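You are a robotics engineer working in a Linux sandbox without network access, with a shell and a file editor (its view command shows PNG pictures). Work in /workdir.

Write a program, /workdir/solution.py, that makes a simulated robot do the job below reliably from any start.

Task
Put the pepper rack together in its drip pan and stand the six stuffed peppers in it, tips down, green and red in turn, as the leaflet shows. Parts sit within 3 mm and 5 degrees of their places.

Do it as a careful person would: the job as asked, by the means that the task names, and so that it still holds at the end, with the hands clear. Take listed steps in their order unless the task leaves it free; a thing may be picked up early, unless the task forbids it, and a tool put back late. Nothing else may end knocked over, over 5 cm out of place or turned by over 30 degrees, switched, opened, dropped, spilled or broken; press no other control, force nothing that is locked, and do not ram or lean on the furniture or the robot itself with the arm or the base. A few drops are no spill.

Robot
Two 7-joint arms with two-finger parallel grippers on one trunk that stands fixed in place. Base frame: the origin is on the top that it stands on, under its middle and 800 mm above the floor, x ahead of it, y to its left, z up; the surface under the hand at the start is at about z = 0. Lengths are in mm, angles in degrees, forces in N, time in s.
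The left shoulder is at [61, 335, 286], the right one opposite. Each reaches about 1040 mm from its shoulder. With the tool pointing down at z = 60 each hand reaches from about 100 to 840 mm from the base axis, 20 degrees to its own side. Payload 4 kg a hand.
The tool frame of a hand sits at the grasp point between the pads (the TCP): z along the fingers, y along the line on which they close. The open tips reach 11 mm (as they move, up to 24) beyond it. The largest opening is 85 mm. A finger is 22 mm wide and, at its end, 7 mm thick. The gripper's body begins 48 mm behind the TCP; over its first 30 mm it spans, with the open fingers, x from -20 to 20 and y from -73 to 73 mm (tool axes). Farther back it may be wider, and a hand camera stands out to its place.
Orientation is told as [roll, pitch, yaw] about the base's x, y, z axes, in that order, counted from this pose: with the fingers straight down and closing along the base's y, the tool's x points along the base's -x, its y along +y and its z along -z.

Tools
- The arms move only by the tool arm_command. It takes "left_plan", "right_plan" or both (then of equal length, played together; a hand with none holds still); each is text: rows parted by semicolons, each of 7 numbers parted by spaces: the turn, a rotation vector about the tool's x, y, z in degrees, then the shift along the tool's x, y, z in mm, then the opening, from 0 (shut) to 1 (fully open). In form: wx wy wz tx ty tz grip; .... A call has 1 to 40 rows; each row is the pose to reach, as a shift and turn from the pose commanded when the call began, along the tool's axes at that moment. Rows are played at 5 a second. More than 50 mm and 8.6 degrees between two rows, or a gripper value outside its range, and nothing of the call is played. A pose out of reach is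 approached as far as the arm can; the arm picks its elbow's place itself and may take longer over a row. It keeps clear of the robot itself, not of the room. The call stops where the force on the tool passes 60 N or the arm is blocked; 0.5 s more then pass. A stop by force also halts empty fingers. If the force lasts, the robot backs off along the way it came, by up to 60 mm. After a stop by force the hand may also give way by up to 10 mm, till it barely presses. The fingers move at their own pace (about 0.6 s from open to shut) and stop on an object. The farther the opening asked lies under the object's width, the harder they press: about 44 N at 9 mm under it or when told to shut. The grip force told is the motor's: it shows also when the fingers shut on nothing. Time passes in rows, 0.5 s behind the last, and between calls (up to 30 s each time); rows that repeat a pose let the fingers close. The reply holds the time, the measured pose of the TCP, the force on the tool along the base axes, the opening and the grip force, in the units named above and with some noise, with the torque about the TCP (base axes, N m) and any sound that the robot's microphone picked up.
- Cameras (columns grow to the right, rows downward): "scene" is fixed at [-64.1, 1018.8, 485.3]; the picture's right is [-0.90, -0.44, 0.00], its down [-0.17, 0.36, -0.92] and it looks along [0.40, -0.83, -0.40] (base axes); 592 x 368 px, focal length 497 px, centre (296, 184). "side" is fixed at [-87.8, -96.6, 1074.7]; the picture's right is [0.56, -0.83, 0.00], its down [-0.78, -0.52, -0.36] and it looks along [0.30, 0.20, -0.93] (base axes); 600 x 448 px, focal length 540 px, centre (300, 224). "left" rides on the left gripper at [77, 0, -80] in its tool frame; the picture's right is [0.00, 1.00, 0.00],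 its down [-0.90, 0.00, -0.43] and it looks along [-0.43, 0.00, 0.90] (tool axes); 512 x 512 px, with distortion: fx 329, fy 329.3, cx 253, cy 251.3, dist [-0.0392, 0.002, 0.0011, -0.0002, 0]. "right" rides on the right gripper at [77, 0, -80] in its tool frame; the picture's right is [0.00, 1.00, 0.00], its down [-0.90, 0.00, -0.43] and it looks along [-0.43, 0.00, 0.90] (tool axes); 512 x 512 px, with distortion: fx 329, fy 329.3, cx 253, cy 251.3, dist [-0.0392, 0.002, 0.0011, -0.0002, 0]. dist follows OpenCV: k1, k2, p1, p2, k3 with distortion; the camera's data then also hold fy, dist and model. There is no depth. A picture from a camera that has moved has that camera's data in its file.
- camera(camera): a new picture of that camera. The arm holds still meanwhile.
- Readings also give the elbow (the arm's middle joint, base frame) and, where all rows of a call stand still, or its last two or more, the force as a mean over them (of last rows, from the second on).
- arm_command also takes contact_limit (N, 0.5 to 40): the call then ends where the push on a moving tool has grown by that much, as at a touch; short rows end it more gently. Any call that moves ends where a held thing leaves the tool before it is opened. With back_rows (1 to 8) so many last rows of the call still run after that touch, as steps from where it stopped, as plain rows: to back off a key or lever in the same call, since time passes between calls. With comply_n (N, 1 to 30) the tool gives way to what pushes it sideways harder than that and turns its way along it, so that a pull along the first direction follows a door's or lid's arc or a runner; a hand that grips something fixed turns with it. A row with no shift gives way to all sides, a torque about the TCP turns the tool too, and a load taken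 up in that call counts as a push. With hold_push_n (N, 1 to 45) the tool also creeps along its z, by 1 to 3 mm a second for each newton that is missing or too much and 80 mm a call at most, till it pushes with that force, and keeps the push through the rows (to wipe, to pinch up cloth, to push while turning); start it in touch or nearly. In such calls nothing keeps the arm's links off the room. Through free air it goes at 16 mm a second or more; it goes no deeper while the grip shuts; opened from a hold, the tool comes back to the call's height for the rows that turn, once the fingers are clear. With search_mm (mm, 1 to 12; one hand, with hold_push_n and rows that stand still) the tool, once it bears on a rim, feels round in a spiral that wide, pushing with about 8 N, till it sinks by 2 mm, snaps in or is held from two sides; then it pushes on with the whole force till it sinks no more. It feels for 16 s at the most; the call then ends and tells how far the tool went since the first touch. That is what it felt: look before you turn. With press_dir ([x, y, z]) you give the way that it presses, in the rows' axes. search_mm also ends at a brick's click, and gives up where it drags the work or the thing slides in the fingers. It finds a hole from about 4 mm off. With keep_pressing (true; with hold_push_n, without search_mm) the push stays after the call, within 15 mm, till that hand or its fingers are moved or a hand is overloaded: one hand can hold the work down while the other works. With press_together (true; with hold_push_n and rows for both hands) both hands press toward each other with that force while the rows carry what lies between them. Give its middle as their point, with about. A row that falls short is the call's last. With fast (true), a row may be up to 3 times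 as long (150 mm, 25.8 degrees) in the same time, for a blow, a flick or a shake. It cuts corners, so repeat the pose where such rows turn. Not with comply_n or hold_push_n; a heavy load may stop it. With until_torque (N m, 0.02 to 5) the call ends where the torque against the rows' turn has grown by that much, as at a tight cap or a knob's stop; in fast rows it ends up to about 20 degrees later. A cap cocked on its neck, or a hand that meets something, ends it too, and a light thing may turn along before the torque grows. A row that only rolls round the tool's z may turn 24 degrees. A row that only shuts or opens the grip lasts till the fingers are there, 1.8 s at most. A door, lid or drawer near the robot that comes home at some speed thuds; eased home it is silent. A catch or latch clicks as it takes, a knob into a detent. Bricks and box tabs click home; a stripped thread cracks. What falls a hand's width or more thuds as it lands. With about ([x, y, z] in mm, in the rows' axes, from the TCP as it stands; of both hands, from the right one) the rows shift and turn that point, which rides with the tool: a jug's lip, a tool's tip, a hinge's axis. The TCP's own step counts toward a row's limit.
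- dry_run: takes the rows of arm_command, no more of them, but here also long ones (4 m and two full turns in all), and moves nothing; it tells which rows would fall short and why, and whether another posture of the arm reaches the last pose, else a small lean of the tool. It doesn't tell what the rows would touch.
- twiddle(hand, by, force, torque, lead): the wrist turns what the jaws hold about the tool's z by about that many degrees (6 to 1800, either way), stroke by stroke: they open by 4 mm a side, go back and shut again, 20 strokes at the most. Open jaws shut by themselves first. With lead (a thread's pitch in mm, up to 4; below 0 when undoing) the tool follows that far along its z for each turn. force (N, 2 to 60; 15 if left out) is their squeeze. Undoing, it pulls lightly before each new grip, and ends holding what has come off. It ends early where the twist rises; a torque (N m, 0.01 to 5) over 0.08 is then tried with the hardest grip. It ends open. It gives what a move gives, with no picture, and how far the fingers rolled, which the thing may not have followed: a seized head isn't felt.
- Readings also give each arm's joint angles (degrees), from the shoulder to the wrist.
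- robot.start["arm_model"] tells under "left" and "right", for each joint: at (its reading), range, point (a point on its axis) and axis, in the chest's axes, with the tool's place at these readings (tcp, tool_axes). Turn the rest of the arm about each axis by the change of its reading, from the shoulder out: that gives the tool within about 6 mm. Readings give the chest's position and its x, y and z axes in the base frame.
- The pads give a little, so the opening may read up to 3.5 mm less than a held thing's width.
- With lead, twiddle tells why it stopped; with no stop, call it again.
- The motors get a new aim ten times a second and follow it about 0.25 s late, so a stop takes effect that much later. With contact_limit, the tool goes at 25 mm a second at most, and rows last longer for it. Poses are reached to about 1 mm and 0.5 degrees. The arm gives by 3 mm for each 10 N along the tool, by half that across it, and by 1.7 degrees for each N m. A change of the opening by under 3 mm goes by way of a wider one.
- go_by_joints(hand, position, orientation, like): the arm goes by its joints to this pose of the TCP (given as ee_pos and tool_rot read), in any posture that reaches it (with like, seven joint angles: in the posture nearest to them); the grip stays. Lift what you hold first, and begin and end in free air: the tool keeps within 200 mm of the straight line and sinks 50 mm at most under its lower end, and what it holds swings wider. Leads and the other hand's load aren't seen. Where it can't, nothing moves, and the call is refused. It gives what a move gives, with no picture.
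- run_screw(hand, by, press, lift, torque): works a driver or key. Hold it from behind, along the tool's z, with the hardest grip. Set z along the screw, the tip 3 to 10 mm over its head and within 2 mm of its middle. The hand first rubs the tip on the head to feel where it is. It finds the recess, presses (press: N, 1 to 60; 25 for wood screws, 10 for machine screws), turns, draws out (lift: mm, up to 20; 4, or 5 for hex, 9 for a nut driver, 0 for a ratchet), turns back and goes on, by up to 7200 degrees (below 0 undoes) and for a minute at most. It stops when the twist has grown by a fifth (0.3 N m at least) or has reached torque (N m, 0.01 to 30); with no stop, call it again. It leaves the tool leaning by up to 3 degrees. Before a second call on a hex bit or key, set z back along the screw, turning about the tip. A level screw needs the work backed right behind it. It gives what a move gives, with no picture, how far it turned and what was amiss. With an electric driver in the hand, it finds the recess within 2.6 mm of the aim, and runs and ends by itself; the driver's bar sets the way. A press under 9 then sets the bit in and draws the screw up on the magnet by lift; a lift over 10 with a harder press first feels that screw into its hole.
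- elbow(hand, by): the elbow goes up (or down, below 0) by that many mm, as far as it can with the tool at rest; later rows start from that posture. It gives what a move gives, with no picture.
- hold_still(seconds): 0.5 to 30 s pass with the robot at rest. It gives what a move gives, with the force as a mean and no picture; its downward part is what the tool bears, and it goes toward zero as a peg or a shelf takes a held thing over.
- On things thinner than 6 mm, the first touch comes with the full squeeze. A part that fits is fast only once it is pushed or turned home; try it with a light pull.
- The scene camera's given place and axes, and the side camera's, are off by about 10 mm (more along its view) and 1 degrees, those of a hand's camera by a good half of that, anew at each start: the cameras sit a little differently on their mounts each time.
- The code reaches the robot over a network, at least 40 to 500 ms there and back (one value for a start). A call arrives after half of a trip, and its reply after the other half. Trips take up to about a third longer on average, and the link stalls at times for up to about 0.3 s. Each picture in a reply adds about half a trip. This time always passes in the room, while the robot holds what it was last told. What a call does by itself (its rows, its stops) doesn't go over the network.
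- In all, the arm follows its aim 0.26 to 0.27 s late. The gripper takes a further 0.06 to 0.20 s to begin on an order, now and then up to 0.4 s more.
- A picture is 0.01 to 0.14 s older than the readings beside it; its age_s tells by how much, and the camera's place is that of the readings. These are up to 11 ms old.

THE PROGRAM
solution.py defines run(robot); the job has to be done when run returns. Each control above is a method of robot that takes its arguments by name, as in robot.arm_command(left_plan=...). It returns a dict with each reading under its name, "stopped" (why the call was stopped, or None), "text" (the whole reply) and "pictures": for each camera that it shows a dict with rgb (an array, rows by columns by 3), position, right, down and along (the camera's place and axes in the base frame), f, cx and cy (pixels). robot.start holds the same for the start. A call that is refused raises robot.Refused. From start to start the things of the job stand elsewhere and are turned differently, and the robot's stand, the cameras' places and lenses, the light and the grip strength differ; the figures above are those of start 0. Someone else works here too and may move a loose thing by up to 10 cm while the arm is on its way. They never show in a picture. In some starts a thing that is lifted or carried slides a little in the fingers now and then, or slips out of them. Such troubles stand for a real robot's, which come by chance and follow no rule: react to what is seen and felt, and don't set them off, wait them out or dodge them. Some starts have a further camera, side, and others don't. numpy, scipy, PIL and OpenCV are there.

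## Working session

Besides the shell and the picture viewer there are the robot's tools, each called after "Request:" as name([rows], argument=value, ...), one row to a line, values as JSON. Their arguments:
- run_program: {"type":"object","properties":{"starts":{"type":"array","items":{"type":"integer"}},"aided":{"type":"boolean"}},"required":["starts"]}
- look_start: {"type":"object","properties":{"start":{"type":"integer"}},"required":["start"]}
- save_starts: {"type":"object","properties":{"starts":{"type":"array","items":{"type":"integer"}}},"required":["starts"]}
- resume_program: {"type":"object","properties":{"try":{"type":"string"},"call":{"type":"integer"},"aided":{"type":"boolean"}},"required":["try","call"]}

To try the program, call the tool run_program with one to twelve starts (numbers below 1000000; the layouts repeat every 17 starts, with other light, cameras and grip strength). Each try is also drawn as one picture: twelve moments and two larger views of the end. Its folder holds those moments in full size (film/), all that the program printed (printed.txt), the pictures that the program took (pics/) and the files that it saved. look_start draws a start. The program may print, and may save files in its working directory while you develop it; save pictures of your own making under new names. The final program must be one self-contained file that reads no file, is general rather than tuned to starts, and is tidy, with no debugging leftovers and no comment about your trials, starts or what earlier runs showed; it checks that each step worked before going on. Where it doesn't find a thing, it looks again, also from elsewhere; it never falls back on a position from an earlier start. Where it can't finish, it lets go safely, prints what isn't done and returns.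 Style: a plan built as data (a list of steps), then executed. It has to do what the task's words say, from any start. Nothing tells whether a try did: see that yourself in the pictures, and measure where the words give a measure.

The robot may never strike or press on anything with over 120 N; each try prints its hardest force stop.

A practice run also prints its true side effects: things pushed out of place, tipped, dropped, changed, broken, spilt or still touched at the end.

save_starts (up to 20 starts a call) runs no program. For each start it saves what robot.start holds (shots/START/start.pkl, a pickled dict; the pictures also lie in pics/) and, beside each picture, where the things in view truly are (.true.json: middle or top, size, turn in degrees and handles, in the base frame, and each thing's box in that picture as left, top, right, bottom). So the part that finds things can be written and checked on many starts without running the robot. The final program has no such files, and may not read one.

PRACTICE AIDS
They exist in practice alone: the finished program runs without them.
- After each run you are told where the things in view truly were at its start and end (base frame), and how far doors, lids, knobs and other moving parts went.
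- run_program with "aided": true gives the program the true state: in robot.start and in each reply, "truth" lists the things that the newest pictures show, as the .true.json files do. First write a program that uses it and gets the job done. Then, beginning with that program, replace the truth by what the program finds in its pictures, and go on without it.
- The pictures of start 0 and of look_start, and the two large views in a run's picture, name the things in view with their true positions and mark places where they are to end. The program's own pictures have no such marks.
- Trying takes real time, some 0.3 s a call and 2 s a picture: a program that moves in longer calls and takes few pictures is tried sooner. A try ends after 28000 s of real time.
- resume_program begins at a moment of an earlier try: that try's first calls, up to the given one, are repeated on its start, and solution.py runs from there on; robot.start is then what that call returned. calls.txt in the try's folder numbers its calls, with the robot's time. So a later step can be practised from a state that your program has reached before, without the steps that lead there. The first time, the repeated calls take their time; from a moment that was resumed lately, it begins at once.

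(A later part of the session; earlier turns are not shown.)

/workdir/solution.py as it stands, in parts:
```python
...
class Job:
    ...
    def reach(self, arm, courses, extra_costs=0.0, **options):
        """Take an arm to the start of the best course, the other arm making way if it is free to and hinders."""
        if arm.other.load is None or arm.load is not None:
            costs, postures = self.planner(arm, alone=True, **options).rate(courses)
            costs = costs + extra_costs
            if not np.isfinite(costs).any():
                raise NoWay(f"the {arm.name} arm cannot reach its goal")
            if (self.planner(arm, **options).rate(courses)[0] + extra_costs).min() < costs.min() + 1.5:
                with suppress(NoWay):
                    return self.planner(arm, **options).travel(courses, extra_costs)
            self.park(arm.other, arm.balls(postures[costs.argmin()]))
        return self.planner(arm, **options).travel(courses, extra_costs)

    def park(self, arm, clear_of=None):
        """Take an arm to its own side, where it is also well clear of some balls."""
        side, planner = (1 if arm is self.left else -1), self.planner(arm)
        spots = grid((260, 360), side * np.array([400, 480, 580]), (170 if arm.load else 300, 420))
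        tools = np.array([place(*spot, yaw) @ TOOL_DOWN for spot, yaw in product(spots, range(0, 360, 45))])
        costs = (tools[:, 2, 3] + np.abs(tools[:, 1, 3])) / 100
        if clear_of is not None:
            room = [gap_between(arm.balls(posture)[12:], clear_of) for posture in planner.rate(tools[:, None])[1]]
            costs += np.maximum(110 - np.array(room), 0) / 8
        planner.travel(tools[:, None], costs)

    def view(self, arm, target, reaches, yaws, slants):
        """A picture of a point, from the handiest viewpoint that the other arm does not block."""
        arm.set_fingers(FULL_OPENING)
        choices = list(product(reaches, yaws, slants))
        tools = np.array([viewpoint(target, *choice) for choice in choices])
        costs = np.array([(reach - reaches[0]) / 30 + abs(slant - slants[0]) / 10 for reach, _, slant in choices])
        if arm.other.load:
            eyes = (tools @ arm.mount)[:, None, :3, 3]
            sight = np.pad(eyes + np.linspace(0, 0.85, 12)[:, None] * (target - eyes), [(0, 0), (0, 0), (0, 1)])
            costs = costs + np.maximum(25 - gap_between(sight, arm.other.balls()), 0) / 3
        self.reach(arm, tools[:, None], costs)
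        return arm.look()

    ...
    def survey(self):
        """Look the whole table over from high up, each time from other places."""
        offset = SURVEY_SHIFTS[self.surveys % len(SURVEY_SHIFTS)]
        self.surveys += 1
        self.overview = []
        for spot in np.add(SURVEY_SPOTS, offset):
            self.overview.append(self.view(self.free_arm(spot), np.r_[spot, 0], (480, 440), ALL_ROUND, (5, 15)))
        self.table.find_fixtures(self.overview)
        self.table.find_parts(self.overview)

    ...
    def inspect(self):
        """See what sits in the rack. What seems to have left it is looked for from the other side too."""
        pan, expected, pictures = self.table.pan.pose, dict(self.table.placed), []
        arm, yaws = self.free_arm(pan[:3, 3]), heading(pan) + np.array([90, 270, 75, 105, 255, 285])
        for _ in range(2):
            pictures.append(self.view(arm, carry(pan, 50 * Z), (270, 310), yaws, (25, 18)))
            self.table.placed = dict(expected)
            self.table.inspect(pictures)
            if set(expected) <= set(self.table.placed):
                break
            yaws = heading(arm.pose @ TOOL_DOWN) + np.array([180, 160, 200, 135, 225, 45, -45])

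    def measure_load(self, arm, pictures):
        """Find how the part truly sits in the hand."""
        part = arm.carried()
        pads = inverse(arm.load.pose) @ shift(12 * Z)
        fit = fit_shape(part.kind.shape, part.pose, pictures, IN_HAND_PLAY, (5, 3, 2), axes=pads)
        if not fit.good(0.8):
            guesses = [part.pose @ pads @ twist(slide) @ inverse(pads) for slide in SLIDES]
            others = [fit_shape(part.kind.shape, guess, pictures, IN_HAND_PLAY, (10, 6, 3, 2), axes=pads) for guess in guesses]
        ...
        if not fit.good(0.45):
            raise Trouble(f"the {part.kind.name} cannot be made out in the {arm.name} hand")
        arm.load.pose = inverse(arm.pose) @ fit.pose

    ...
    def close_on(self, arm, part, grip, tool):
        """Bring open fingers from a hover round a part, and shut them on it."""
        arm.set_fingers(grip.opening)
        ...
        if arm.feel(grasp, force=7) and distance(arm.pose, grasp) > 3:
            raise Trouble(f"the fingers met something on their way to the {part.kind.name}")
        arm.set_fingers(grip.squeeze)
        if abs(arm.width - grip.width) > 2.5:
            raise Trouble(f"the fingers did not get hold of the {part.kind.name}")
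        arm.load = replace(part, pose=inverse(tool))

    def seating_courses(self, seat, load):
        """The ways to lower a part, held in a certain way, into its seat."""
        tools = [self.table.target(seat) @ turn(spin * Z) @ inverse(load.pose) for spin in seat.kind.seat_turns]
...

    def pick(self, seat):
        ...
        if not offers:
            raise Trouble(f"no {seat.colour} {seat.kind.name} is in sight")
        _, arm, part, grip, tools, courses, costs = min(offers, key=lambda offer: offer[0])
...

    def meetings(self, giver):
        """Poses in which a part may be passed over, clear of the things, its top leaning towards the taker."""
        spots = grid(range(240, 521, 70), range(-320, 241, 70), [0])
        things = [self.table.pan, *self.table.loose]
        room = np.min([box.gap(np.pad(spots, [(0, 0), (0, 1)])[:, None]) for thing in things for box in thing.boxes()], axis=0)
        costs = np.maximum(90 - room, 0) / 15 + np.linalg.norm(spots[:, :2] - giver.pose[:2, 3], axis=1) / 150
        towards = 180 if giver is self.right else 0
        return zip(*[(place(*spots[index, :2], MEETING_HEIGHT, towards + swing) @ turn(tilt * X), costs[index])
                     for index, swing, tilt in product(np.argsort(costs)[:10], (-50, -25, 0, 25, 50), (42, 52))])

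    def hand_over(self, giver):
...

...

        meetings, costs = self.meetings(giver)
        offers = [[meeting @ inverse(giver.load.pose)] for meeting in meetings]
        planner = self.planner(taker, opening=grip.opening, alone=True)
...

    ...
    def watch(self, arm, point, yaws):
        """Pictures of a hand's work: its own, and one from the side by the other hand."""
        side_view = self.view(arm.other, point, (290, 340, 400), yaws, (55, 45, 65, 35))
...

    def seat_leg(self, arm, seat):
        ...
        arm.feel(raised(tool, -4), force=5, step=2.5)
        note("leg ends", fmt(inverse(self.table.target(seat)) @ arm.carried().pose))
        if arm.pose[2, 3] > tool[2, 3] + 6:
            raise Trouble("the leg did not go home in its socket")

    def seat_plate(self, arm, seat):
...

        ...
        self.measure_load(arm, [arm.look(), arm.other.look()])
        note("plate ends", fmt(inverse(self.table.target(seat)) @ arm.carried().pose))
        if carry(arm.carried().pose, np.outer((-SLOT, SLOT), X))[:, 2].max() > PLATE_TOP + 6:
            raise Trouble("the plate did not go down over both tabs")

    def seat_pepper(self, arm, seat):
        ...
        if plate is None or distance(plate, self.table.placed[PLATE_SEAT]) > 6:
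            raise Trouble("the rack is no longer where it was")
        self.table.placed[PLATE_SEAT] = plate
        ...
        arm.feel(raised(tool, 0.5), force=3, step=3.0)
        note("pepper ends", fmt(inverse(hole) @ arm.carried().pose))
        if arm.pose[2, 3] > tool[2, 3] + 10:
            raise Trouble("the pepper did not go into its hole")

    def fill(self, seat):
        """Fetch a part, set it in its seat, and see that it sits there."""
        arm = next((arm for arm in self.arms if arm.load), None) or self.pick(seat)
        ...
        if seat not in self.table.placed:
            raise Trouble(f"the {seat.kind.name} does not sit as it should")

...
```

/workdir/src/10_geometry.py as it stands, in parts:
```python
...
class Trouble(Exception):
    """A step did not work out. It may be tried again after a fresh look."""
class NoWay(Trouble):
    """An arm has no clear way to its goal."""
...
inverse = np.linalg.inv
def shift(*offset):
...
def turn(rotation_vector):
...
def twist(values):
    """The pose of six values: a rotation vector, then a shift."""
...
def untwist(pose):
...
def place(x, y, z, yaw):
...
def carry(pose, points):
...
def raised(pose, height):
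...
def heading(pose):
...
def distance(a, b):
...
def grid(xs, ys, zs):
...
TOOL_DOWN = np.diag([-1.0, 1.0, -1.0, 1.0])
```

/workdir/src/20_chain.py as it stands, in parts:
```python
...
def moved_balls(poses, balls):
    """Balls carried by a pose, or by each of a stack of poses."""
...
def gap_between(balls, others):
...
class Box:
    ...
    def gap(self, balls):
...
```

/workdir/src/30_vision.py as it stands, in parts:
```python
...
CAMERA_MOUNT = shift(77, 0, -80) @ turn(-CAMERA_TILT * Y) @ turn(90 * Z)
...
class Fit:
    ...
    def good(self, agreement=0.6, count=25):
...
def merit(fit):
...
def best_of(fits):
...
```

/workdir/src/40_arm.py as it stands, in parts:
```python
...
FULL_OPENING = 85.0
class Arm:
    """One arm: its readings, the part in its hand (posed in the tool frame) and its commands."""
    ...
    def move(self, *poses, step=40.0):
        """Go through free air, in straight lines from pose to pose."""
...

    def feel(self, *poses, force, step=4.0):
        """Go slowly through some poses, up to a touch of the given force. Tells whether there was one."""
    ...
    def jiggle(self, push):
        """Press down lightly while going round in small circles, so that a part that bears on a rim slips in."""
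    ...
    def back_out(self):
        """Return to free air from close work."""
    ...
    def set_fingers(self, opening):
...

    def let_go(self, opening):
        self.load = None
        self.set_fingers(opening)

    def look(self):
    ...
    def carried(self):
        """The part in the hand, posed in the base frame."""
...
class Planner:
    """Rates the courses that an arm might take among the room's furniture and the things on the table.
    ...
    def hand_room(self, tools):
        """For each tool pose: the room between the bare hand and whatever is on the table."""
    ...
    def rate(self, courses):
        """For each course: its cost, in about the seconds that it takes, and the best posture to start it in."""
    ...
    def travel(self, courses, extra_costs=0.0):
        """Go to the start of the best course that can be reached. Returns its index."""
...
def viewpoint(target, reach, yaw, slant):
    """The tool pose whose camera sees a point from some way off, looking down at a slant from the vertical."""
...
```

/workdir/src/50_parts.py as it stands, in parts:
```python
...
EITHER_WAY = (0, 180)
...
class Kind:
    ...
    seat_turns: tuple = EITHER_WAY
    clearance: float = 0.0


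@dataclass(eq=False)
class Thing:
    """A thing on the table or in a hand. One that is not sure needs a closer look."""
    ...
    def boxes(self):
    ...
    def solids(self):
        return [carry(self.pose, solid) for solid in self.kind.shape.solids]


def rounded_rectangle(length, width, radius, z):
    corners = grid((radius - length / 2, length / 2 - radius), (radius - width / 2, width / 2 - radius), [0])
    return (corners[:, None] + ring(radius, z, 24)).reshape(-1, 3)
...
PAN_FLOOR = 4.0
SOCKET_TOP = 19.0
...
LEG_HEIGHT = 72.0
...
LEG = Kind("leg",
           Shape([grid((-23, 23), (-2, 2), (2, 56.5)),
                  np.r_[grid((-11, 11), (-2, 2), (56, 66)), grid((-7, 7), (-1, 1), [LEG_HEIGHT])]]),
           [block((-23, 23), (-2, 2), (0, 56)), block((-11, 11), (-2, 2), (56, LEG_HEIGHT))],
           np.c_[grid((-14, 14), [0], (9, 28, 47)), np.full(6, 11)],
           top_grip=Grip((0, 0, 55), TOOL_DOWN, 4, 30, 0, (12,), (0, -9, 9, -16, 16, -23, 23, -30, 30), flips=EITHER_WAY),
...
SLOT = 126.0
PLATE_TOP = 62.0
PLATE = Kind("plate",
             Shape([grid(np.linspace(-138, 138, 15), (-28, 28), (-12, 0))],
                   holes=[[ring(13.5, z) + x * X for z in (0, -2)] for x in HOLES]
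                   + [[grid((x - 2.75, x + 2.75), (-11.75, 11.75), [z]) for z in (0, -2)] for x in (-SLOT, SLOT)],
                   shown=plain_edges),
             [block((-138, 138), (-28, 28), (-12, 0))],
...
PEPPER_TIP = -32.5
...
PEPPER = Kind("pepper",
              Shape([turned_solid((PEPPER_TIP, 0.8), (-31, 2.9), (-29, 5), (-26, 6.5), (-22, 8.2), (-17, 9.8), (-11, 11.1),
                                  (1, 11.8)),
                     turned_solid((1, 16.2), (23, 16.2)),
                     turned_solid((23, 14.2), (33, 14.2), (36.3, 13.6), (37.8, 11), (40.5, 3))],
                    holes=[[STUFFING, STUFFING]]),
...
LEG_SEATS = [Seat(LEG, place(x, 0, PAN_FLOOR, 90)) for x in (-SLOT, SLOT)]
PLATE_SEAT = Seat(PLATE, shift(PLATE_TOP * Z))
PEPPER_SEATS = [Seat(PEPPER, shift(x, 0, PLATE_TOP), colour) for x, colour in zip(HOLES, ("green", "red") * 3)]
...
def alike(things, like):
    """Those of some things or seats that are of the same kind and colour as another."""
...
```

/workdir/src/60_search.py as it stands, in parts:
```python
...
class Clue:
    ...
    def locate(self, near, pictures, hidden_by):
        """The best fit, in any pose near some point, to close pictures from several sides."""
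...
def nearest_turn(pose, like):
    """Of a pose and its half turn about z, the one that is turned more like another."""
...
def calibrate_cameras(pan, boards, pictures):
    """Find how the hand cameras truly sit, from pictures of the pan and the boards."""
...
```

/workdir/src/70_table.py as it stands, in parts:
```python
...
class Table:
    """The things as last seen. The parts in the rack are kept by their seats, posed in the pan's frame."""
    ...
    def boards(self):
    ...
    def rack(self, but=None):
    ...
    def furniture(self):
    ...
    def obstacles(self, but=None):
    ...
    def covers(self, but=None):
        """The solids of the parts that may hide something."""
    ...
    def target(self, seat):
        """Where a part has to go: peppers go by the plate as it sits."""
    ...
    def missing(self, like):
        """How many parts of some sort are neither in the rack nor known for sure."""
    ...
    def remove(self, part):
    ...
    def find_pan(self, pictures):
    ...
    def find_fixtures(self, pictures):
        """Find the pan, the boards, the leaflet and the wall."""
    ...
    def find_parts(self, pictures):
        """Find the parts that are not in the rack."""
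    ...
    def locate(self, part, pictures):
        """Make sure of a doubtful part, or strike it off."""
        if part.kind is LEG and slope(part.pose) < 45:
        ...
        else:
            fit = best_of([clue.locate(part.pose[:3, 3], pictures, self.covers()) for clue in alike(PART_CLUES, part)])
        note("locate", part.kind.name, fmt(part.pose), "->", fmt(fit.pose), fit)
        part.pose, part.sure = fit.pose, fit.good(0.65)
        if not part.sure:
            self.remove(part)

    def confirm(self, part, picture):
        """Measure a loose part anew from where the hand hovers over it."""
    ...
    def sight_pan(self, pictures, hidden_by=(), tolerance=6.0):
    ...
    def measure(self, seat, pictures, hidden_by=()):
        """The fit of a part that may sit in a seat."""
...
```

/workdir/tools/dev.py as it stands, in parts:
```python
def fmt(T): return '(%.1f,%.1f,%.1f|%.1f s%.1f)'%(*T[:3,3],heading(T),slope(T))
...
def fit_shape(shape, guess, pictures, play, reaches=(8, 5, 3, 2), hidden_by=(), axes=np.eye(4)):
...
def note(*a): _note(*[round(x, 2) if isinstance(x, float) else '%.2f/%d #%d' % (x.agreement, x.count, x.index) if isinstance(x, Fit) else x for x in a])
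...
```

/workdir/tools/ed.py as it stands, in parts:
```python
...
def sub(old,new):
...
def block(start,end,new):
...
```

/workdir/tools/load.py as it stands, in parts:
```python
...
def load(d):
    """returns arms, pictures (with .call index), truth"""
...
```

```bash
cd /workdir; cat tools/build.py tools/rec.py tools/dev.py tools/ed.py tools/load.py tools/tr.sh; ls runs* . | head -60
```

```text
"""build.py [dev tail files...]: concatenate src into solution.py, with an optional dev tail."""
import sys,glob
s=''.join(open(f).read() for f in sorted(glob.glob('/workdir/src/*.py')))
for f in sys.argv[1:]: s+='\n\n'+open(f).read()
open('/workdir/solution.py','w').write(s)
compile(s,'solution.py','exec'); print(len(s.splitlines()),'lines')
# ---- dev: record calls
import pickle, time, traceback, zlib
np.set_printoptions(precision=1, suppress=True, linewidth=200)
TRACE = []
def note(*a): TRACE.append(' '.join(str(x) for x in a))
class Rec:
    def __init__(s, robot):
        s.r = robot; s.start = robot.start; s.Refused = robot.Refused; s.log = []; s.t = 0
    def __getattr__(s, n):
        f = getattr(s.r, n)
        def g(**k):
            try: r = f(**k)
            except s.Refused as e:
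                s.log.append((n, k, str(e))); note('   [%d] REFUSED' % len(s.log), n, e); raise
            s.log.append((n, k, r)); s.t = r.get('time_s', s.t)
            h = k.get('hand') or k.get('camera') or ('left' if 'left_plan' in k else 'right')
            if n == 'camera': note('   [%d] pic %s' % (len(s.log), h))
            elif n != 'hold_still':
                extra = [(a, b) for a, b in r.items() if not a.startswith(('left_', 'right_', 'chest', 'left joints allow', 'right joints allow')) and a not in ('text', 'pictures', 'stopped', 'time_s', 'truth')]
                note('   [%d] t%.0f %s %s%s' % (len(s.log), s.t, h, 'JOINTS' if n == 'go_by_joints' else 'rows%d' % (k[h + '_plan'].count(';') + 1), ' feel' if 'contact_limit' in k else ''),
                      r[h + '_ee_pos'], r[h + '_tool_rot'], 'w', r[h + '_width'], r[h + '_finger_force'], 'F', r[h + '_ft_force'], (r['stopped'] or '')[:110], extra or '')
            return r
        return g
    def save(s):
        pickle.dump((s.start, s.log), open('log.pkl', 'wb')); open('trace.txt', 'w').write('\n'.join(TRACE) + '\n')
def recorded(fn):
    def run(robot):
        rec = Rec(robot)
        try: fn(rec)
        except Exception: print(traceback.format_exc())
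        rec.save()
    return run
def fmt(T): return '(%.1f,%.1f,%.1f|%.1f s%.1f)'%(*T[:3,3],heading(T),slope(T))
FITS = []
_fit_shape, _look = fit_shape, Arm.look
def _dev_look(self):
    p = _look(self); p.call = len(self.robot.log); return p
Arm.look = _dev_look
def fit_shape(shape, guess, pictures, play, reaches=(8, 5, 3, 2), hidden_by=(), axes=np.eye(4)):
    f = _fit_shape(shape, guess, pictures, play, reaches, hidden_by, axes)
    name = next((k for k, v in globals().items() if v is shape or getattr(v, 'shape', None) is shape), '?')
    FITS.append(dict(shape=name, guess=guess, calls=[p.call for p in pictures], mounts=[p.arm.mount for p in pictures], play=play, reaches=reaches, hidden_by=list(hidden_by), axes=axes, pose=f.pose, agreement=f.agreement, count=f.count))
    f.index = len(FITS) - 1
    return f
_note = note
def note(*a): _note(*[round(x, 2) if isinstance(x, float) else '%.2f/%d #%d' % (x.agreement, x.count, x.index) if isinstance(x, Fit) else x for x in a])
_run = recorded(run)
def run(robot):
    _run(robot); pickle.dump(FITS, open('fits.pkl', 'wb'))
STATES = []
_travel = Planner.travel
def _dev_travel(self, courses, extra_costs=0.0):
    try: return _travel(self, courses, extra_costs)
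    except NoWay:
        note('noway', self.arm.name, len(STATES), 'finite', int(np.isfinite(self.rate(courses)[0] + extra_costs).sum()), 'of', len(courses))
        STATES.append(dict(name=self.arm.name, call=len(self.arm.robot.log), courses=np.array(courses), extra=extra_costs, hand=self.hand, load=self.load, others=self.others,
                           furniture=[(b.pose, b.half) for b in self.furniture], things=[(b.pose, b.half) for b in self.things]))
        pickle.dump(STATES, open('noway.pkl', 'wb')); raise
Planner.travel = _dev_travel
import glob
def sub(old,new):
    hits=[f for f in sorted(glob.glob('/workdir/src/*.py')) if old in open(f).read()]
    assert len(hits)==1,(hits,old[:60]); s=open(hits[0]).read(); assert s.count(old)==1,old[:60]
    open(hits[0],'w').write(s.replace(old,new))
def block(start,end,new):
    "replace from start up to (not including) end"
    hits=[f for f in sorted(glob.glob('/workdir/src/*.py')) if start in open(f).read()]
    assert len(hits)==1,(hits,start[:60]); s=open(hits[0]).read(); assert s.count(start)==1,start[:60]
    a=s.index(start); b=s.index(end,a+1) if end else len(s); open(hits[0],'w').write(s[:a]+new+s[b:])
import glob,pickle,time,json,sys
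for f in sorted(glob.glob('/workdir/src/[1-9]*.py')): exec(compile(open(f).read(),f,'exec'))
from PIL import Image
np.set_printoptions(precision=2,suppress=True,linewidth=200)
class Stub:
    def __init__(s,start): s.start=start
def load(d):
    """returns arms, pictures (with .call index), truth"""
    st,log=pickle.load(open(f'/workdir/runs/{d}/log.pkl','rb'))
    rb=Stub(st); L,R=Arm(rb,'left'),Arm(rb,'right'); L.other,R.other=R,L; A={'left':L,'right':R}; P=[]; T={}
    for i,(n,k,r) in enumerate(log):
        if isinstance(r,str): continue
        for t in r.get('truth',[]): T[(t['name'],tuple(t['centre']))]=t
        if n=='camera':
            p=Picture(r['pictures'][k['camera']],A[k['camera']]); p.call=i+1; P.append(p)
        else: L._read(r); R._read(r)
    return A,P,list(T.values())
def draw(p,things,scale=2):
    im=cv2.resize(np.clip(p.rgb,0,255).astype(np.uint8),None,fx=scale,fy=scale,interpolation=cv2.INTER_CUBIC)
    for shape,pose in things:
        cam=inverse(pose)@p.camera; pts,_=shape.outline(p,cam)
        for u,v in (p.project(pts,cam)+.5)*scale-.5:
            if 0<=u<im.shape[1]-1 and 0<=v<im.shape[0]-1: im[int(round(v)),int(round(u))]=(0,255,255)
    return im
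def sheet(ims,cols,out='/workdir/view/a.png'):
    H=max(i.shape[0] for i in ims); W=max(i.shape[1] for i in ims); M=np.zeros((H*((len(ims)+cols-1)//cols),W*cols,3),np.uint8)
    for k,i in enumerate(ims): M[k//cols*H:k//cols*H+i.shape[0],k%cols*W:k%cols*W+i.shape[1]]=i
    Image.fromarray(M).save(out)
def fmt(T): return '(%.1f,%.1f,%.1f|%.1f s%.1f)'%(*T[:3,3],heading(T),slope(T))
def note(*a): print(*a)
class Run:
    def __init__(s,d):
        s.A,P,s.T=load(d); s.P={p.call:p for p in P}; s.F=pickle.load(open(f'/workdir/runs/{d}/fits.pkl','rb'))
    def args(s,i):
        f=s.F[i]; sh=globals()[f['shape']]; sh=getattr(sh,'shape',sh); pics=[s.P[c] for c in f['calls']]
        for p,m in zip(pics,f['mounts']): p.arm.mount=m
        return dict(shape=sh,guess=f['guess'],pictures=pics,play=f['play'],reaches=f['reaches'],hidden_by=f['hidden_by'],axes=f['axes'])
    def refit(s,i,**k): return fit_shape(**{**s.args(i),**k})
    def crops(s,i,pose=None,size=380,full=False,**k):
        a={**s.args(i),**k}; pose=s.F[i]['pose'] if pose is None else pose; out=[]
        for p in a['pictures']:
            m=Match(p,a['shape'],pose,2,p.free_view(a['hidden_by'])); cam=inverse(pose)@p.camera
            px=p.project(a['shape'].outline(p,cam)[0],cam); good=p.project(carry(pose,m.points))[abs(m.gaps(pose))<1]
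            q=np.clip(px,0,511); c=(q.min(0)+q.max(0))/2; h=max(np.ptp(q,axis=0).max()/2+18,40)
            if full: c,h=np.array([255.5,255.5]),256
            k_=size/(2*h); M=np.array([[k_,0,size/2-k_*c[0]],[0,k_,size/2-k_*c[1]]])
            im=cv2.warpAffine(np.clip(p.rgb,0,255).astype(np.uint8),M,(size,size),flags=cv2.INTER_CUBIC)
            mask=p.free_view(a['hidden_by']); vis=mask[q[:,1].astype(int),q[:,0].astype(int)]>0
            for pts,col in((px[~vis],(90,90,255)),(px[vis],(255,0,255)),(good,(0,255,0))):
                for u,v in pts@M[:,:2].T+M[:,2]: cv2.circle(im,(int(round(u)),int(round(v))),1,col,-1)
            cv2.putText(im,'#%d c%d %s'%(i,p.call,p.arm.name[0]),(4,14),0,.5,(255,255,0)); out.append(im)
        return out
def arms_at(d,call):
    st,log=pickle.load(open(f'/workdir/runs/{d}/log.pkl','rb')); rb=Stub(st); L,R=Arm(rb,'left'),Arm(rb,'right'); L.other,R.other=R,L
    for n,k,r in log[:call]:
        if n!='camera' and not isinstance(r,str): L._read(r); R._read(r)
    L.aim,R.aim=L.pose,R.pose
    return {'left':L,'right':R}
def explain(pl,courses,extra=0,top=2):
    costs,post=pl.rate(courses); costs=costs+extra; print('finite',np.isfinite(costs).sum(),'of',len(costs),'start',pl.arm.joints,'gaps',np.ravel(pl.gaps(pl.arm.joints[None],True)))
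    for i in np.argsort(costs)[:top]:
        print(' goal',post[i],'%.1f'%costs[i],fmt(courses[i][0]))
        for route in pl._routes(post[i]):
            path=np.concatenate([route[:1],*[np.linspace(a,b,int(abs(b-a).max()/3)+2)[1:] for a,b in zip(route,route[1:])]])
            w,c=pl.gaps(path,True); print('   ',len(route),pl._clear(path),'wide %.0f@%d close %.0f@%d of %d play %.0f'%(w.min(),w.argmin(),c.min(),c.argmin(),len(w),pl.chain.play(path).min()))
def noway(d,k):
    s=pickle.load(open(f'/workdir/runs/{d}/noway.pkl','rb'))[k]; pl=Planner(arms_at(d,s['call'])[s['name']],[],[])
    pl.hand,pl.load,pl.others=s['hand'],s['load'],s['others']; pl.furniture=[Box(*b) for b in s['furniture']]; pl.things=[Box(*b) for b in s['things']]
    return pl,s['courses'],s['extra']
class Stop(BaseException): pass
class Replayer:
    class Refused(Exception): pass
    def __init__(s,d,upto): s.start,s.all=pickle.load(open(f'/workdir/runs/{d}/log.pkl','rb')); s.log=[]; s.upto=upto
    def __getattr__(s,n):
        def g(**k):
            i=len(s.log)
            if i>=min(s.upto,len(s.all)): raise Stop()
            m,a,r=s.all[i]
            if m!=n or set(a)!=set(k) or a.get('camera')!=k.get('camera'): print('replay differs at',i+1,m,n); raise Stop()
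            s.log.append(r)
            if isinstance(r,str): raise s.Refused(r)
            return r
        return g
def replay(d,upto,own=True,quiet=True):
    """namespace and job of a run's program (own: as it was then) just before call upto+1"""
    import types
    src=open(f'/workdir/runs/{d}/solution.py').read().split('# ---- dev')[0] if own else ''.join(open(f).read() for f in sorted(glob.glob('/workdir/src/*.py')))
    mod=types.ModuleType('rp'); sys.modules['rp']=mod; ns=mod.__dict__; exec(compile(src,'rp','exec'),ns); ns['fmt']=fmt; ns['note']=(lambda *a:0) if quiet else note
    jobs=[]; init=ns['Job'].__init__
    def new(s,r): init(s,r); jobs.append(s)
    ns['Job'].__init__=new
    try: ns['run'](Replayer(d,upto))
    except Stop: pass
    return mod,jobs[0]
#!/bin/bash
# tr.sh RUN [from] [to]: notes only; with a range of calls: everything in it
if [ -z "$2" ]; then grep -v '^   \[' /workdir/runs/$1/trace.txt | cut -c1-170
else awk -v a=$2 -v b=$3 '/^   \[/{n=substr($1,2)+0} n>=a&&n<=b' /workdir/runs/$1/trace.txt | cut -c1-190 | sed 's/, /,/g'; fi
.:
pics
runs
shots
solution.py
src
start0
tools
view

runs:
002_start0
004_start0
005_start0
006_start0
007_start0
007_start4
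008_start24
008_start25
008_start27
008_start29
008_start30
008_start31
009_start0
010_start0
010_start3
011_start0
011_start3
012_start0
012_start24
012_start3
012_start4
013_start40
013_start41
013_start42
013_start43
013_start44
013_start45
013_start46
013_start47
014_start41
015_start41
```

```bash
cd /workdir; cp -r src src_bak_$(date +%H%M); cat > src/80_job.py <<'EOF'


# ---------------------------------------------------------------------------------------------
# The job
# ---------------------------------------------------------------------------------------------

SURVEY_SPOTS = [(370, -290), (400, 30), (370, 370)]
SURVEY_SHIFTS = [(0, 0), (-60, 50), (60, -60), (-70, -90), (50, 80)]
ALL_ROUND = range(0, 360, 30)
OTHER_SIDE = np.array([180, 160, 200, 135, 225, 90, 270])
HOVER = 60.0
MEETING_HEIGHT = 110.0
IN_HAND_PLAY = (1, 8, 1, 5, 0.5, 5)
SLIDES = [np.array([0, swing, 0, across, 0, out]) for swing, across, out in product((-10, 0, 10), (-5, 0, 5), (0, 6))]
MISHAPS_WITH_ONE_HOLD = 3


@dataclass
class Offer:
    """The tool poses (in a part's frame) by which a hand might take the part with some grip, and their costs."""
    arm: Arm
    part: Thing
    grip: Grip
    tools: np.ndarray
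    costs: np.ndarray

    def courses(self):
        return [[raised(self.part.pose @ tool, height) for height in (HOVER, HOVER / 2, 0)] for tool in self.tools]


class Job:
    def __init__(self, robot):
        self.left, self.right = self.arms = Arm(robot, "left"), Arm(robot, "right")
        self.left.other, self.right.other = self.right, self.left
        self.table = Table()
        self.surveys, self.overview, self.mishaps = 0, [], 0

    # Getting about

    def planner(self, arm, but=None, **options):
        return Planner(arm, self.table.furniture(), self.table.obstacles(but), **options)

    def reach(self, arm, courses, extra_costs=0.0, **options):
        """Take an arm to the start of the best course, the other arm making way if it is free to and hinders."""
        if arm.other.load is None or arm.load is not None:
            costs, postures = self.planner(arm, alone=True, **options).rate(courses)
            costs = costs + extra_costs
            if not np.isfinite(costs).any():
                raise NoWay(f"the {arm.name} arm cannot reach its goal")
            if (self.planner(arm, **options).rate(courses)[0] + extra_costs).min() < costs.min() + 1.5:
                with suppress(NoWay):
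                    return self.planner(arm, **options).travel(courses, extra_costs)
            self.park(arm.other, arm.balls(postures[costs.argmin()]))
        return self.planner(arm, **options).travel(courses, extra_costs)

    def park(self, arm, clear_of=None):
        """Take an arm to its own side, where it is also well clear of some balls."""
        side, planner = (1 if arm is self.left else -1), self.planner(arm)
        spots = grid((260, 360), side * np.array([400, 480, 580]), (170 if arm.load else 300, 420))
        tools = np.array([place(*spot, yaw) @ TOOL_DOWN for spot, yaw in product(spots, range(0, 360, 45))])
        costs = (tools[:, 2, 3] + np.abs(tools[:, 1, 3])) / 100
        if clear_of is not None:
            room = [gap_between(arm.balls(posture)[12:], clear_of) for posture in planner.rate(tools[:, None])[1]]
            costs += np.maximum(110 - np.array(room), 0) / 8
        planner.travel(tools[:, None], costs)

    def loaded_arm(self):
        return next((arm for arm in self.arms if arm.load), None)

    # Looking

    def onlooker(self, point):
        """The arm to look at a point with: the nearer one, if its hand is empty."""
        nearer = self.left if point[1] > -150 else self.right
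        return nearer.other if nearer.load else nearer

    def view(self, arm, target, reaches, yaws, slants):
        """A picture of a point, from the handiest viewpoint that the other arm does not block."""
        arm.set_fingers(FULL_OPENING)
        choices = list(product(reaches, yaws, slants))
        tools = np.array([viewpoint(target, *choice) for choice in choices])
        costs = np.array([abs(reach - reaches[0]) / 30 + abs(slant - slants[0]) / 10 for reach, _, slant in choices])
        if arm.other.load:
            eyes = (tools @ arm.mount)[:, None, :3, 3]
            sight = np.pad(eyes + np.linspace(0, 0.85, 12)[:, None] * (target - eyes), [(0, 0), (0, 0), (0, 1)])
            costs = costs + np.maximum(25 - gap_between(sight, arm.other.balls()), 0) / 3
        self.reach(arm, tools[:, None], costs)
        return arm.look()

    def views(self, arm, target, reaches, yaws, slants):
        """Yields a picture of a point, and then one from the other side."""
        yield self.view(arm, target, reaches, yaws, slants)
        yield self.view(arm, target, reaches, heading(arm.pose @ TOOL_DOWN) + OTHER_SIDE, slants)

    def rack_yaws(self):
        """The yaws of viewpoints that have the whole length of the pan across the picture."""
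        return heading(self.table.pan.pose) + np.add.outer((90, 270), (0, -15, 15)).ravel()

    def survey(self):
        """Look the whole table over from high up, each time from other places."""
        offset = SURVEY_SHIFTS[self.surveys % len(SURVEY_SHIFTS)]
        self.surveys += 1
        self.overview = [self.view(self.onlooker(spot), np.r_[spot, 0], (480, 440), ALL_ROUND, (5, 15))
                         for spot in np.add(SURVEY_SPOTS, offset)]
        self.table.find_fixtures(self.overview)
        self.table.find_parts(self.overview)

    def calibrate(self):
        """Look at the pan with each hand from two sides, and set both cameras true by it."""
        pictures = list(self.overview)
        for arm in (self.right, self.left):
            pictures += self.views(arm, self.table.pan.pose[:3, 3], (260, 300), self.rack_yaws(), (8, 15, 25))
        calibrate_cameras(self.table.pan, self.table.boards(), pictures)
        self.table.find_parts(self.overview)
        note("mounts", [untwist(inverse(CAMERA_MOUNT) @ arm.mount) for arm in self.arms], fmt(self.table.pan.pose))

    def inspect(self):
        """See what sits in the rack. What seems to have left it is looked for from the other side too."""
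        table, pictures = self.table, []
        middle, placed, loose = carry(table.pan.pose, 50 * Z), table.placed, table.loose
        for picture in self.views(self.onlooker(middle), middle, (270, 310), self.rack_yaws(), (8, 15, 25)):
            pictures.append(picture)
            table.placed, table.loose = dict(placed), list(loose)
            table.inspect(pictures)
            if set(placed) <= set(table.placed):
                break

    def study_doubtful(self, seat):
        """Look closely at doubtful parts for a seat while any is unaccounted for, and strike off the rest."""
        for part in alike(self.table.loose, seat):
            if not part.sure and self.table.missing(seat) > 0:
                middle = np.concatenate(part.solids()).mean(axis=0)
                with suppress(NoWay):
                    pictures = list(self.views(self.onlooker(middle), middle, (240, 280, 330), ALL_ROUND, (22, 12, 32)))
                    self.table.locate(part, pictures)
            if not part.sure:
                self.table.remove(part)

    def measure_load(self, arm, pictures):
        """Find how the part truly sits in the hand."""
        part, pads = arm.carried(), inverse(arm.load.pose) @ shift(12 * Z)
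        fit = fit_shape(part.kind.shape, part.pose, pictures, IN_HAND_PLAY, (5, 3, 2), axes=pads)
        if not fit.good(0.8):
            guesses = [part.pose @ pads @ twist(slide) @ inverse(pads) for slide in SLIDES]
            slid = best_of([fit_shape(part.kind.shape, guess, pictures, IN_HAND_PLAY, (10, 6, 3, 2), axes=pads)
                            for guess in guesses])
            note("slides", fit, slid)
            fit = slid if merit(slid) > merit(fit) + 0.06 else fit
        note("load", part.kind.name, untwist(inverse(pads) @ inverse(part.pose) @ fit.pose @ pads), fit)
        if not fit.good(0.45):
            raise Trouble(f"the {part.kind.name} cannot be made out in the {arm.name} hand")
        arm.load.pose = inverse(arm.pose) @ fit.pose

    # Taking hold and letting go

    def close_on(self, arm, part, grip, tool):
        """Bring open fingers from a hover round a part, and shut them on it."""
        arm.set_fingers(grip.opening)
        arm.way_out, grasp = [arm.aim], part.pose @ tool
        if arm.feel(grasp, force=7) and distance(arm.pose, grasp) > 3:
            raise Trouble(f"the fingers met something on their way to the {part.kind.name}")
        arm.set_fingers(grip.squeeze)
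        if abs(arm.width - grip.width) > 2.5:
            raise Trouble(f"the fingers did not get hold of the {part.kind.name}")
        arm.load, arm.grip = replace(part, pose=inverse(tool)), grip

    def seating_courses(self, seat, load):
        """The ways to lower a part, held in a certain way, into its seat."""
        tools = [self.table.target(seat) @ turn(spin * Z) @ inverse(load.pose) for spin in seat.kind.seat_turns]
        return [[raised(tool, seat.kind.clearance), tool] for tool in tools]

    def offer(self, arm, part, grip, seat):
        """The plainest ways in which a grip finds room round a part. A top grip must also reach the seat."""
        tools, costs = grip.choices()
        grasps = part.pose @ tools
        usable = (grasps[:, 2, 2] < -0.4) & (self.planner(arm, part, grip=grip).hand_room(grasps) > 0.3)
        best = np.flatnonzero(usable)[np.argsort(costs[usable])[:30]]
        tools, costs = tools[best], costs[best]
        if grip is part.kind.top_grip:
            loads = [replace(part, pose=inverse(tool)) for tool in tools]
            costs += [self.planner(arm, part, grip=grip, load=load, alone=True)
                      .rate(self.seating_courses(seat, load))[0].min() for load in loads]
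        return Offer(arm, part, grip, tools, costs)

    def price(self, offer):
        """Low for the plain grips, for the hand that suits the grip, and for a part that lies in the rack's way."""
        arm, part, grip = offer.arm, offer.part, offer.grip
        if not len(offer.tools):
            return np.inf
        rating = self.planner(arm, part, grip=grip, alone=True).rate(offer.courses())[0] + offer.costs
        return (rating.min() + 10 * ((arm is self.left) != (grip is part.kind.top_grip))
                + 30 * (grip in part.kind.spare_grips) + min(distance(part.pose, self.table.pan.pose), 200) / 5)

    def pick(self, seat):
        """Take up the handiest part for a seat. Returns the arm that holds it."""
        self.study_doubtful(seat)
        offers = [self.offer(arm, part, grip, seat) for arm, part in product(self.arms, alike(self.table.loose, seat))
                  for grip in part.kind.grips()]
        if not offers:
            raise Trouble(f"no {seat.colour} {seat.kind.name} is in sight")
        offer = min(offers, key=self.price)
        arm, part, grip = offer.arm, offer.part, offer.grip
        if not len(offer.tools):
            raise Trouble(f"the fingers find no room round the {part.kind.name}")
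        arm.set_fingers(FULL_OPENING)
        tool = offer.tools[self.reach(arm, offer.courses(), offer.costs, but=part, grip=grip)]
        self.table.confirm(part, arm.look())
        arm.move(raised(part.pose @ tool, HOVER - 15))
        self.close_on(arm, part, grip, tool)
        self.table.remove(part)
        self.mishaps, arm.way_out = 0, [raised(arm.aim, HOVER)]
        arm.back_out()
        return arm

    def bare_spots(self, arm, count):
        """Some handy spots on the table with room round them, and their costs."""
        spots = grid(range(240, 521, 70), range(-460, 381, 70), [0])
        things = [self.table.pan, *self.table.loose]
        room = np.min([box.gap(np.pad(spots, [(0, 0), (0, 1)])[:, None]) for thing in things for box in thing.boxes()], axis=0)
        costs = np.maximum(90 - room, 0) / 15 + np.linalg.norm(spots[:, :2] - arm.pose[:2, 3], axis=1) / 150
        return [(spots[index, :2], costs[index]) for index in np.argsort(costs) if -330 < spots[index, 1] < 250][:count]

    def hand_over(self, giver):
        """Pass a part that was picked up lying to the other hand, which takes it by its top. Returns that arm."""
        taker, grip = giver.other, giver.load.kind.top_grip
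        tools = [grip.tool(grip.depths[0], flip=flip) for flip in EITHER_WAY]

        def takings(pose, backs):
            return [[pose @ raised(tool, back) for back in backs] for tool in tools]

        towards = 180 if giver is self.right else 0
        meetings, costs = zip(*[(place(*spot, MEETING_HEIGHT, towards + swing) @ turn(tilt * X), cost) for (spot, cost), swing, tilt
                                in product(self.bare_spots(giver, 10), (-50, -25, 0, 25, 50), (42, 52))])
        courses = [course for meeting in meetings for course in takings(meeting, (HOVER, 0))]
        takes = self.planner(taker, grip=grip, alone=True).rate(courses)[0].reshape(-1, len(tools)).min(axis=1)
        self.reach(giver, [[meeting @ inverse(giver.load.pose)] for meeting in meetings], costs + takes)
        taker.set_fingers(FULL_OPENING)
        tool = tools[self.reach(taker, takings(giver.carried().pose, (HOVER, 40)), grip=grip)]
        self.measure_load(giver, [giver.look(), taker.look()])
        part = giver.carried()
        taker.move(part.pose @ raised(tool, 35))
        self.close_on(taker, part, grip, tool)
        taker.way_out, giver.way_out = None, [giver.aim @ shift(-HOVER * Z)]
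        giver.let_go()
        giver.back_out()
        return taker

    def set_aside(self, arm):
        """Lay the part in a hand down on a bare spot of the table, as flat as the hand can."""
        tools, costs = [], []
        for lean in (0, -20, 20, -40, 40, -60, 60):
            tool = TOOL_DOWN @ turn(lean * Y)
            corners = np.concatenate(replace(arm.load, pose=tool @ arm.load.pose).solids())
            resting = shift(-np.r_[corners[:, :2].mean(axis=0), corners[:, 2].min()]) @ tool
            for x, y, yaw in product(range(200, 541, 68), range(-480, 481, 80), range(0, 360, 45)):
                tools.append(place(x, y, 0, yaw) @ resting)
                costs.append(np.ptp(corners[:, 2]) / 4 + distance(tools[-1], arm.pose) / 150)
        balls = moved_balls(np.array(tools) @ arm.load.pose, arm.load.kind.balls)
        room = np.min([box.gap(balls) for box in self.table.obstacles()], axis=0)
        usable = (room > 5) & (self.planner(arm).hand_room(np.array(tools)) > 4)
        costs = np.where(usable, costs + np.maximum(70 - room, 0) / 4, np.inf)
        best = np.argsort(costs)[:150]
        tool = tools[best[self.reach(arm, [[raised(tools[index], HOVER), tools[index]] for index in best], costs[best])]]
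        arm.way_out = [arm.aim]
        arm.feel(raised(tool, -3), force=3)
        self.table.loose.append(replace(arm.carried(), sure=False))
        arm.let_go()
        arm.back_out()

    def fetch(self, seat):
        """Get a part for a seat into the top grip of a hand. Returns that arm."""
        for _ in range(3):
            arm = self.loaded_arm() or self.pick(seat)
            if alike([arm.load], seat) and arm.grip not in seat.kind.spare_grips and self.mishaps < MISHAPS_WITH_ONE_HOLD:
                return arm if arm.grip is seat.kind.top_grip else self.hand_over(arm)
            self.set_aside(arm)
        raise Trouble(f"the {seat.kind.name} cannot be held so as to seat it")

    # Seating

    def watch(self, arm, point, yaws):
        """Pictures of a hand's work: its own, and one from the side by the other hand."""
        side_view = self.view(arm.other, point, (290, 340, 400), yaws, (55, 45, 65, 35))
        return [arm.look(), side_view]

    def seat_leg(self, arm, seat):
        yaws = heading(self.table.pan.pose) + np.add.outer(EITHER_WAY, (-45, -25, 0, 25, 45)).ravel()
        pictures = self.watch(arm, carry(arm.carried().pose, 20 * Z), yaws)
        self.measure_load(arm, pictures)
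        self.table.pan.pose = self.table.sight_pan(pictures, arm.carried().solids())
        tool = nearest_turn(self.table.target(seat), arm.carried().pose) @ inverse(arm.load.pose)
        arm.come_down(tool, SOCKET_TOP - PAN_FLOOR + 5)
        arm.feel(raised(tool, -4), force=9, step=2.5)
        note("leg ends", fmt(inverse(self.table.target(seat)) @ arm.carried().pose))
        if arm.pose[2, 3] > tool[2, 3] + 2:
            arm.jiggle(10)
            note("leg jiggled", fmt(inverse(self.table.target(seat)) @ arm.carried().pose))
        if arm.pose[2, 3] > tool[2, 3] + 4:
            raise Trouble("the leg did not go home in its socket")

    def seat_plate(self, arm, seat):
        pan = self.table.pan.pose
        pictures = self.watch(arm, carry(pan, 60 * Z), heading(pan) + np.add.outer((90, 270), (-25, -12, 0, 12, 25)).ravel())
        self.measure_load(arm, pictures)
        self.table.sight_pan(pictures[1:], arm.carried().solids(), 2.0)
        first, second = (carry(self.table.placed[leg_seat], LEG_HEIGHT * Z) for leg_seat in LEG_SEATS)
        over_tabs = place(*(first + second)[:2] / 2, PLATE_TOP, np.degrees((second - first)[1] / (2 * SLOT)))
        tool = nearest_turn(pan @ over_tabs, arm.carried().pose) @ inverse(arm.load.pose)
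        note("tips", first, second)
        arm.come_down(tool, PAN_FLOOR + LEG_HEIGHT - PLATE_TOP + 7)
        arm.feel(tool, force=2.5, step=2.0)
        note("plate felt", fmt(inverse(self.table.target(seat)) @ arm.carried().pose))
        if arm.pose[2, 3] > tool[2, 3] + 2:
            arm.jiggle(6)
        self.measure_load(arm, [arm.look(), arm.other.look()])
        note("plate ends", fmt(inverse(self.table.target(seat)) @ arm.carried().pose))
        if carry(arm.carried().pose, np.outer((-SLOT, SLOT), X))[:, 2].max() > PLATE_TOP + 6:
            raise Trouble("the plate did not go down over both tabs")

    def seat_pepper(self, arm, seat):
        pictures = [arm.look()]
        self.measure_load(arm, pictures)
        hole, plate = self.table.target(seat), self.table.measure(PLATE_SEAT, pictures, arm.carried().solids())
        if plate.count >= 20:
            believed, hole = hole, plate.pose @ inverse(PLATE_SEAT.pose) @ seat.pose
            if not plate.good(0.55, 20) or distance(hole, believed) > 6:
                raise Trouble("the rack is no longer where it was")
        tool = hole @ turn(heading(inverse(hole) @ arm.carried().pose) * Z) @ inverse(arm.load.pose)
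        arm.move(raised(tool, 5 - PEPPER_TIP))
        arm.feel(raised(tool, 0.5), force=3, step=3.0)
        note("pepper ends", fmt(inverse(hole) @ arm.carried().pose))
        if arm.pose[2, 3] > tool[2, 3] + 10:
            raise Trouble("the pepper did not go into its hole")

    def fill(self, seat):
        """Fetch a part, set it in its seat, and see that it sits there."""
        arm = self.fetch(seat)
        self.reach(arm, self.seating_courses(seat, arm.load))
        arm.way_out = [arm.aim]
        {LEG: self.seat_leg, PLATE: self.seat_plate, PEPPER: self.seat_pepper}[seat.kind](arm, seat)
        self.table.placed[seat] = inverse(self.table.pan.pose) @ self.table.target(seat)
        arm.way_out = [raised(arm.aim, HOVER)]
        arm.let_go()
        arm.back_out()
        self.inspect()
        if seat not in self.table.placed:
            raise Trouble(f"the {seat.kind.name} does not sit as it should")

    # Getting out of trouble

    def back_off(self):
        """Take both hands out of close work, an empty one first and with its fingers open."""
        for arm in sorted(self.arms, key=lambda arm: arm.load is not None):
            if arm.load is None and arm.way_out:
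                arm.set_fingers(min(max(arm.opening, arm.width + 15), FULL_OPENING))
            arm.back_out()

    def recover(self):
        """Back off and look afresh: at the pan if a part is in hand, or else at everything."""
        self.mishaps += 1
        self.back_off()
        if arm := self.loaded_arm():
            self.park(arm)
            self.table.find_pan([self.view(arm.other, self.table.pan.pose[:3, 3], (420, 380), ALL_ROUND, (5, 15))])
        else:
            self.survey()

    def withdraw(self):
        """Lay down whatever is still held, and take the hands clear."""
        self.back_off()
        if arm := self.loaded_arm():
            self.set_aside(arm)
        for arm in self.arms:
            self.park(arm)
EOF
cat > src/90_plan.py <<'EOF'


# ---------------------------------------------------------------------------------------------
# The plan
# ---------------------------------------------------------------------------------------------

ATTEMPTS = 5


@dataclass(eq=False)
class Step:
    name: str
    action: object
    seat: Seat = None


PLAN = [Step("find the pan and the parts", Job.survey),
        Step("set the cameras true", Job.calibrate),
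        *[Step(f"stand leg {number} in its socket", Job.fill, seat) for number, seat in enumerate(LEG_SEATS, 1)],
        Step("lay the plate over the tabs", Job.fill, PLATE_SEAT),
        *[Step(f"stand a {colour} pepper in hole {number}", Job.fill, seat) for colour in ("green", "red")
          for number, seat in enumerate(PEPPER_SEATS, 1) if seat.colour == colour],
        Step("take the hands clear", Job.withdraw)]


def run(robot):
    job = Job(robot)
    finished, failures, upset = set(), dict.fromkeys(PLAN, 0), False

    def open_steps():
        return [step for step in PLAN if (step.seat not in job.table.placed if step.seat else step not in finished)]

    while open_steps() and max(failures.values()) < ATTEMPTS:
        step = open_steps()[0]
        try:
            if upset:
                job.recover()
                if step.action not in (Job.survey, Job.calibrate):
                    job.inspect()
            else:
                note("==", step.name)
                step.action(job, *([step.seat] if step.seat else []))
                finished.add(step)
            upset = False
        except Trouble as trouble:
            print(f"{step.name}: {trouble}")
            note("!!", trouble)
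            failures[step] += 1
            upset = True
    if open_steps():
        with suppress(Trouble):
            job.withdraw()
            finished.add(PLAN[-1])
    for step in open_steps():
        print(f"not done: {step.name}")
EOF
cat > /tmp/e.py <<'EOF'
exec(open('tools/ed.py').read())
sub('''    def let_go(self, opening):
        self.load = None
        self.set_fingers(opening)''','''    def let_go(self):
        self.load = None
        self.set_fingers(self.grip.opening)''')
sub('''    def feel(self, *poses, force''','''    def come_down(self, goal, height):
        """Go to some height over a goal by two short moves, which set the aim true."""
        for extra in (7, 0):
            self.move(raised(goal, height + extra))

    def feel(self, *poses, force''')
sub('''    clearance: float = 0.0
''','''    clearance: float = 0.0

    def grips(self):
        return [grip for grip in (self.top_grip, self.side_grip, *self.spare_grips) if grip]
''')
sub('''        """Make sure of a doubtful part, or strike it off."""''','''        """Find how a doubtful part truly lies, if it is there at all."""''')
sub('''        part.pose, part.sure = fit.pose, fit.good(0.65)
        if not part.sure:
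            self.remove(part)
''','''        if fit.good(0.65):
            part.pose, part.sure = fit.pose, True
''')
sub('''clue.locate(part.pose[:3, 3], pictures, self.covers())''','''clue.locate(part.middle(), pictures, self.covers())''')
sub('''                middle = np.concatenate(part.solids()).mean(axis=0)
''','''                middle = part.middle()
''')
sub('''        return [carry(self.pose, solid) for solid in self.kind.shape.solids]
''','''        return [carry(self.pose, solid) for solid in self.kind.shape.solids]

    def middle(self):
        return self.boxes()[0].pose[:3, 3]
''')
sub('''    def bare_spots(self, arm, count):
        """Some handy spots on the table with room round them, and their costs."""
        spots = grid(range(240, 521, 70), range(-460, 381, 70), [0])''','''    def meetings(self, giver):
        """Poses in which a part may be passed over, clear of the things and leaning towards the taker, and their costs."""
        spots = grid(range(240, 521, 70), range(-320, 241, 70), [0])''')
sub('''np.linalg.norm(spots[:, :2] - arm.pose[:2, 3], axis=1) / 150
        return [(spots[index, :2], costs[index]) for index in np.argsort(costs) if -330 < spots[index, 1] < 250][:count]
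''','''np.linalg.norm(spots[:, :2] - giver.pose[:2, 3], axis=1) / 150
        towards = 180 if giver is self.right else 0
        return zip(*[(place(*spots[index, :2], MEETING_HEIGHT, towards + swing) @ turn(tilt * X), costs[index])
                     for index, swing, tilt in product(np.argsort(costs)[:10], (-50, -25, 0, 25, 50), (42, 52))])
''')
block('''        towards = 180 if giver is self.right else 0
        meetings, costs = zip(''','''        courses = [course for meeting in meetings''','''        meetings, costs = self.meetings(giver)
''')
EOF
python3 /tmp/e.py && python3 tools/build.py tools/rec.py tools/dev.py; cat tools/fits.py; sed -n 1,40p tools/t.py
```

```text
1868 lines
"""fits.py RUN [full] i j k ...: overlays of recorded fits"""
exec(open('/workdir/tools/load.py').read())
r=Run(sys.argv[1]); full='full' in sys.argv
ims=[im for i in sys.argv[2:] if i!='full' for im in r.crops(int(i),full=full,size=500 if full else 380)]
sheet(ims,min(len(ims),3 if full else 4))
exec(open('tools/load.py').read())
r=Run('013_start47'); I=[i for i,f in enumerate(r.F) if f['shape']=='PLATE' and 135<i<152]; print(I)
sheet([im for i in I[-3:] for im in r.crops(i,size=500,full=True)],3)
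```

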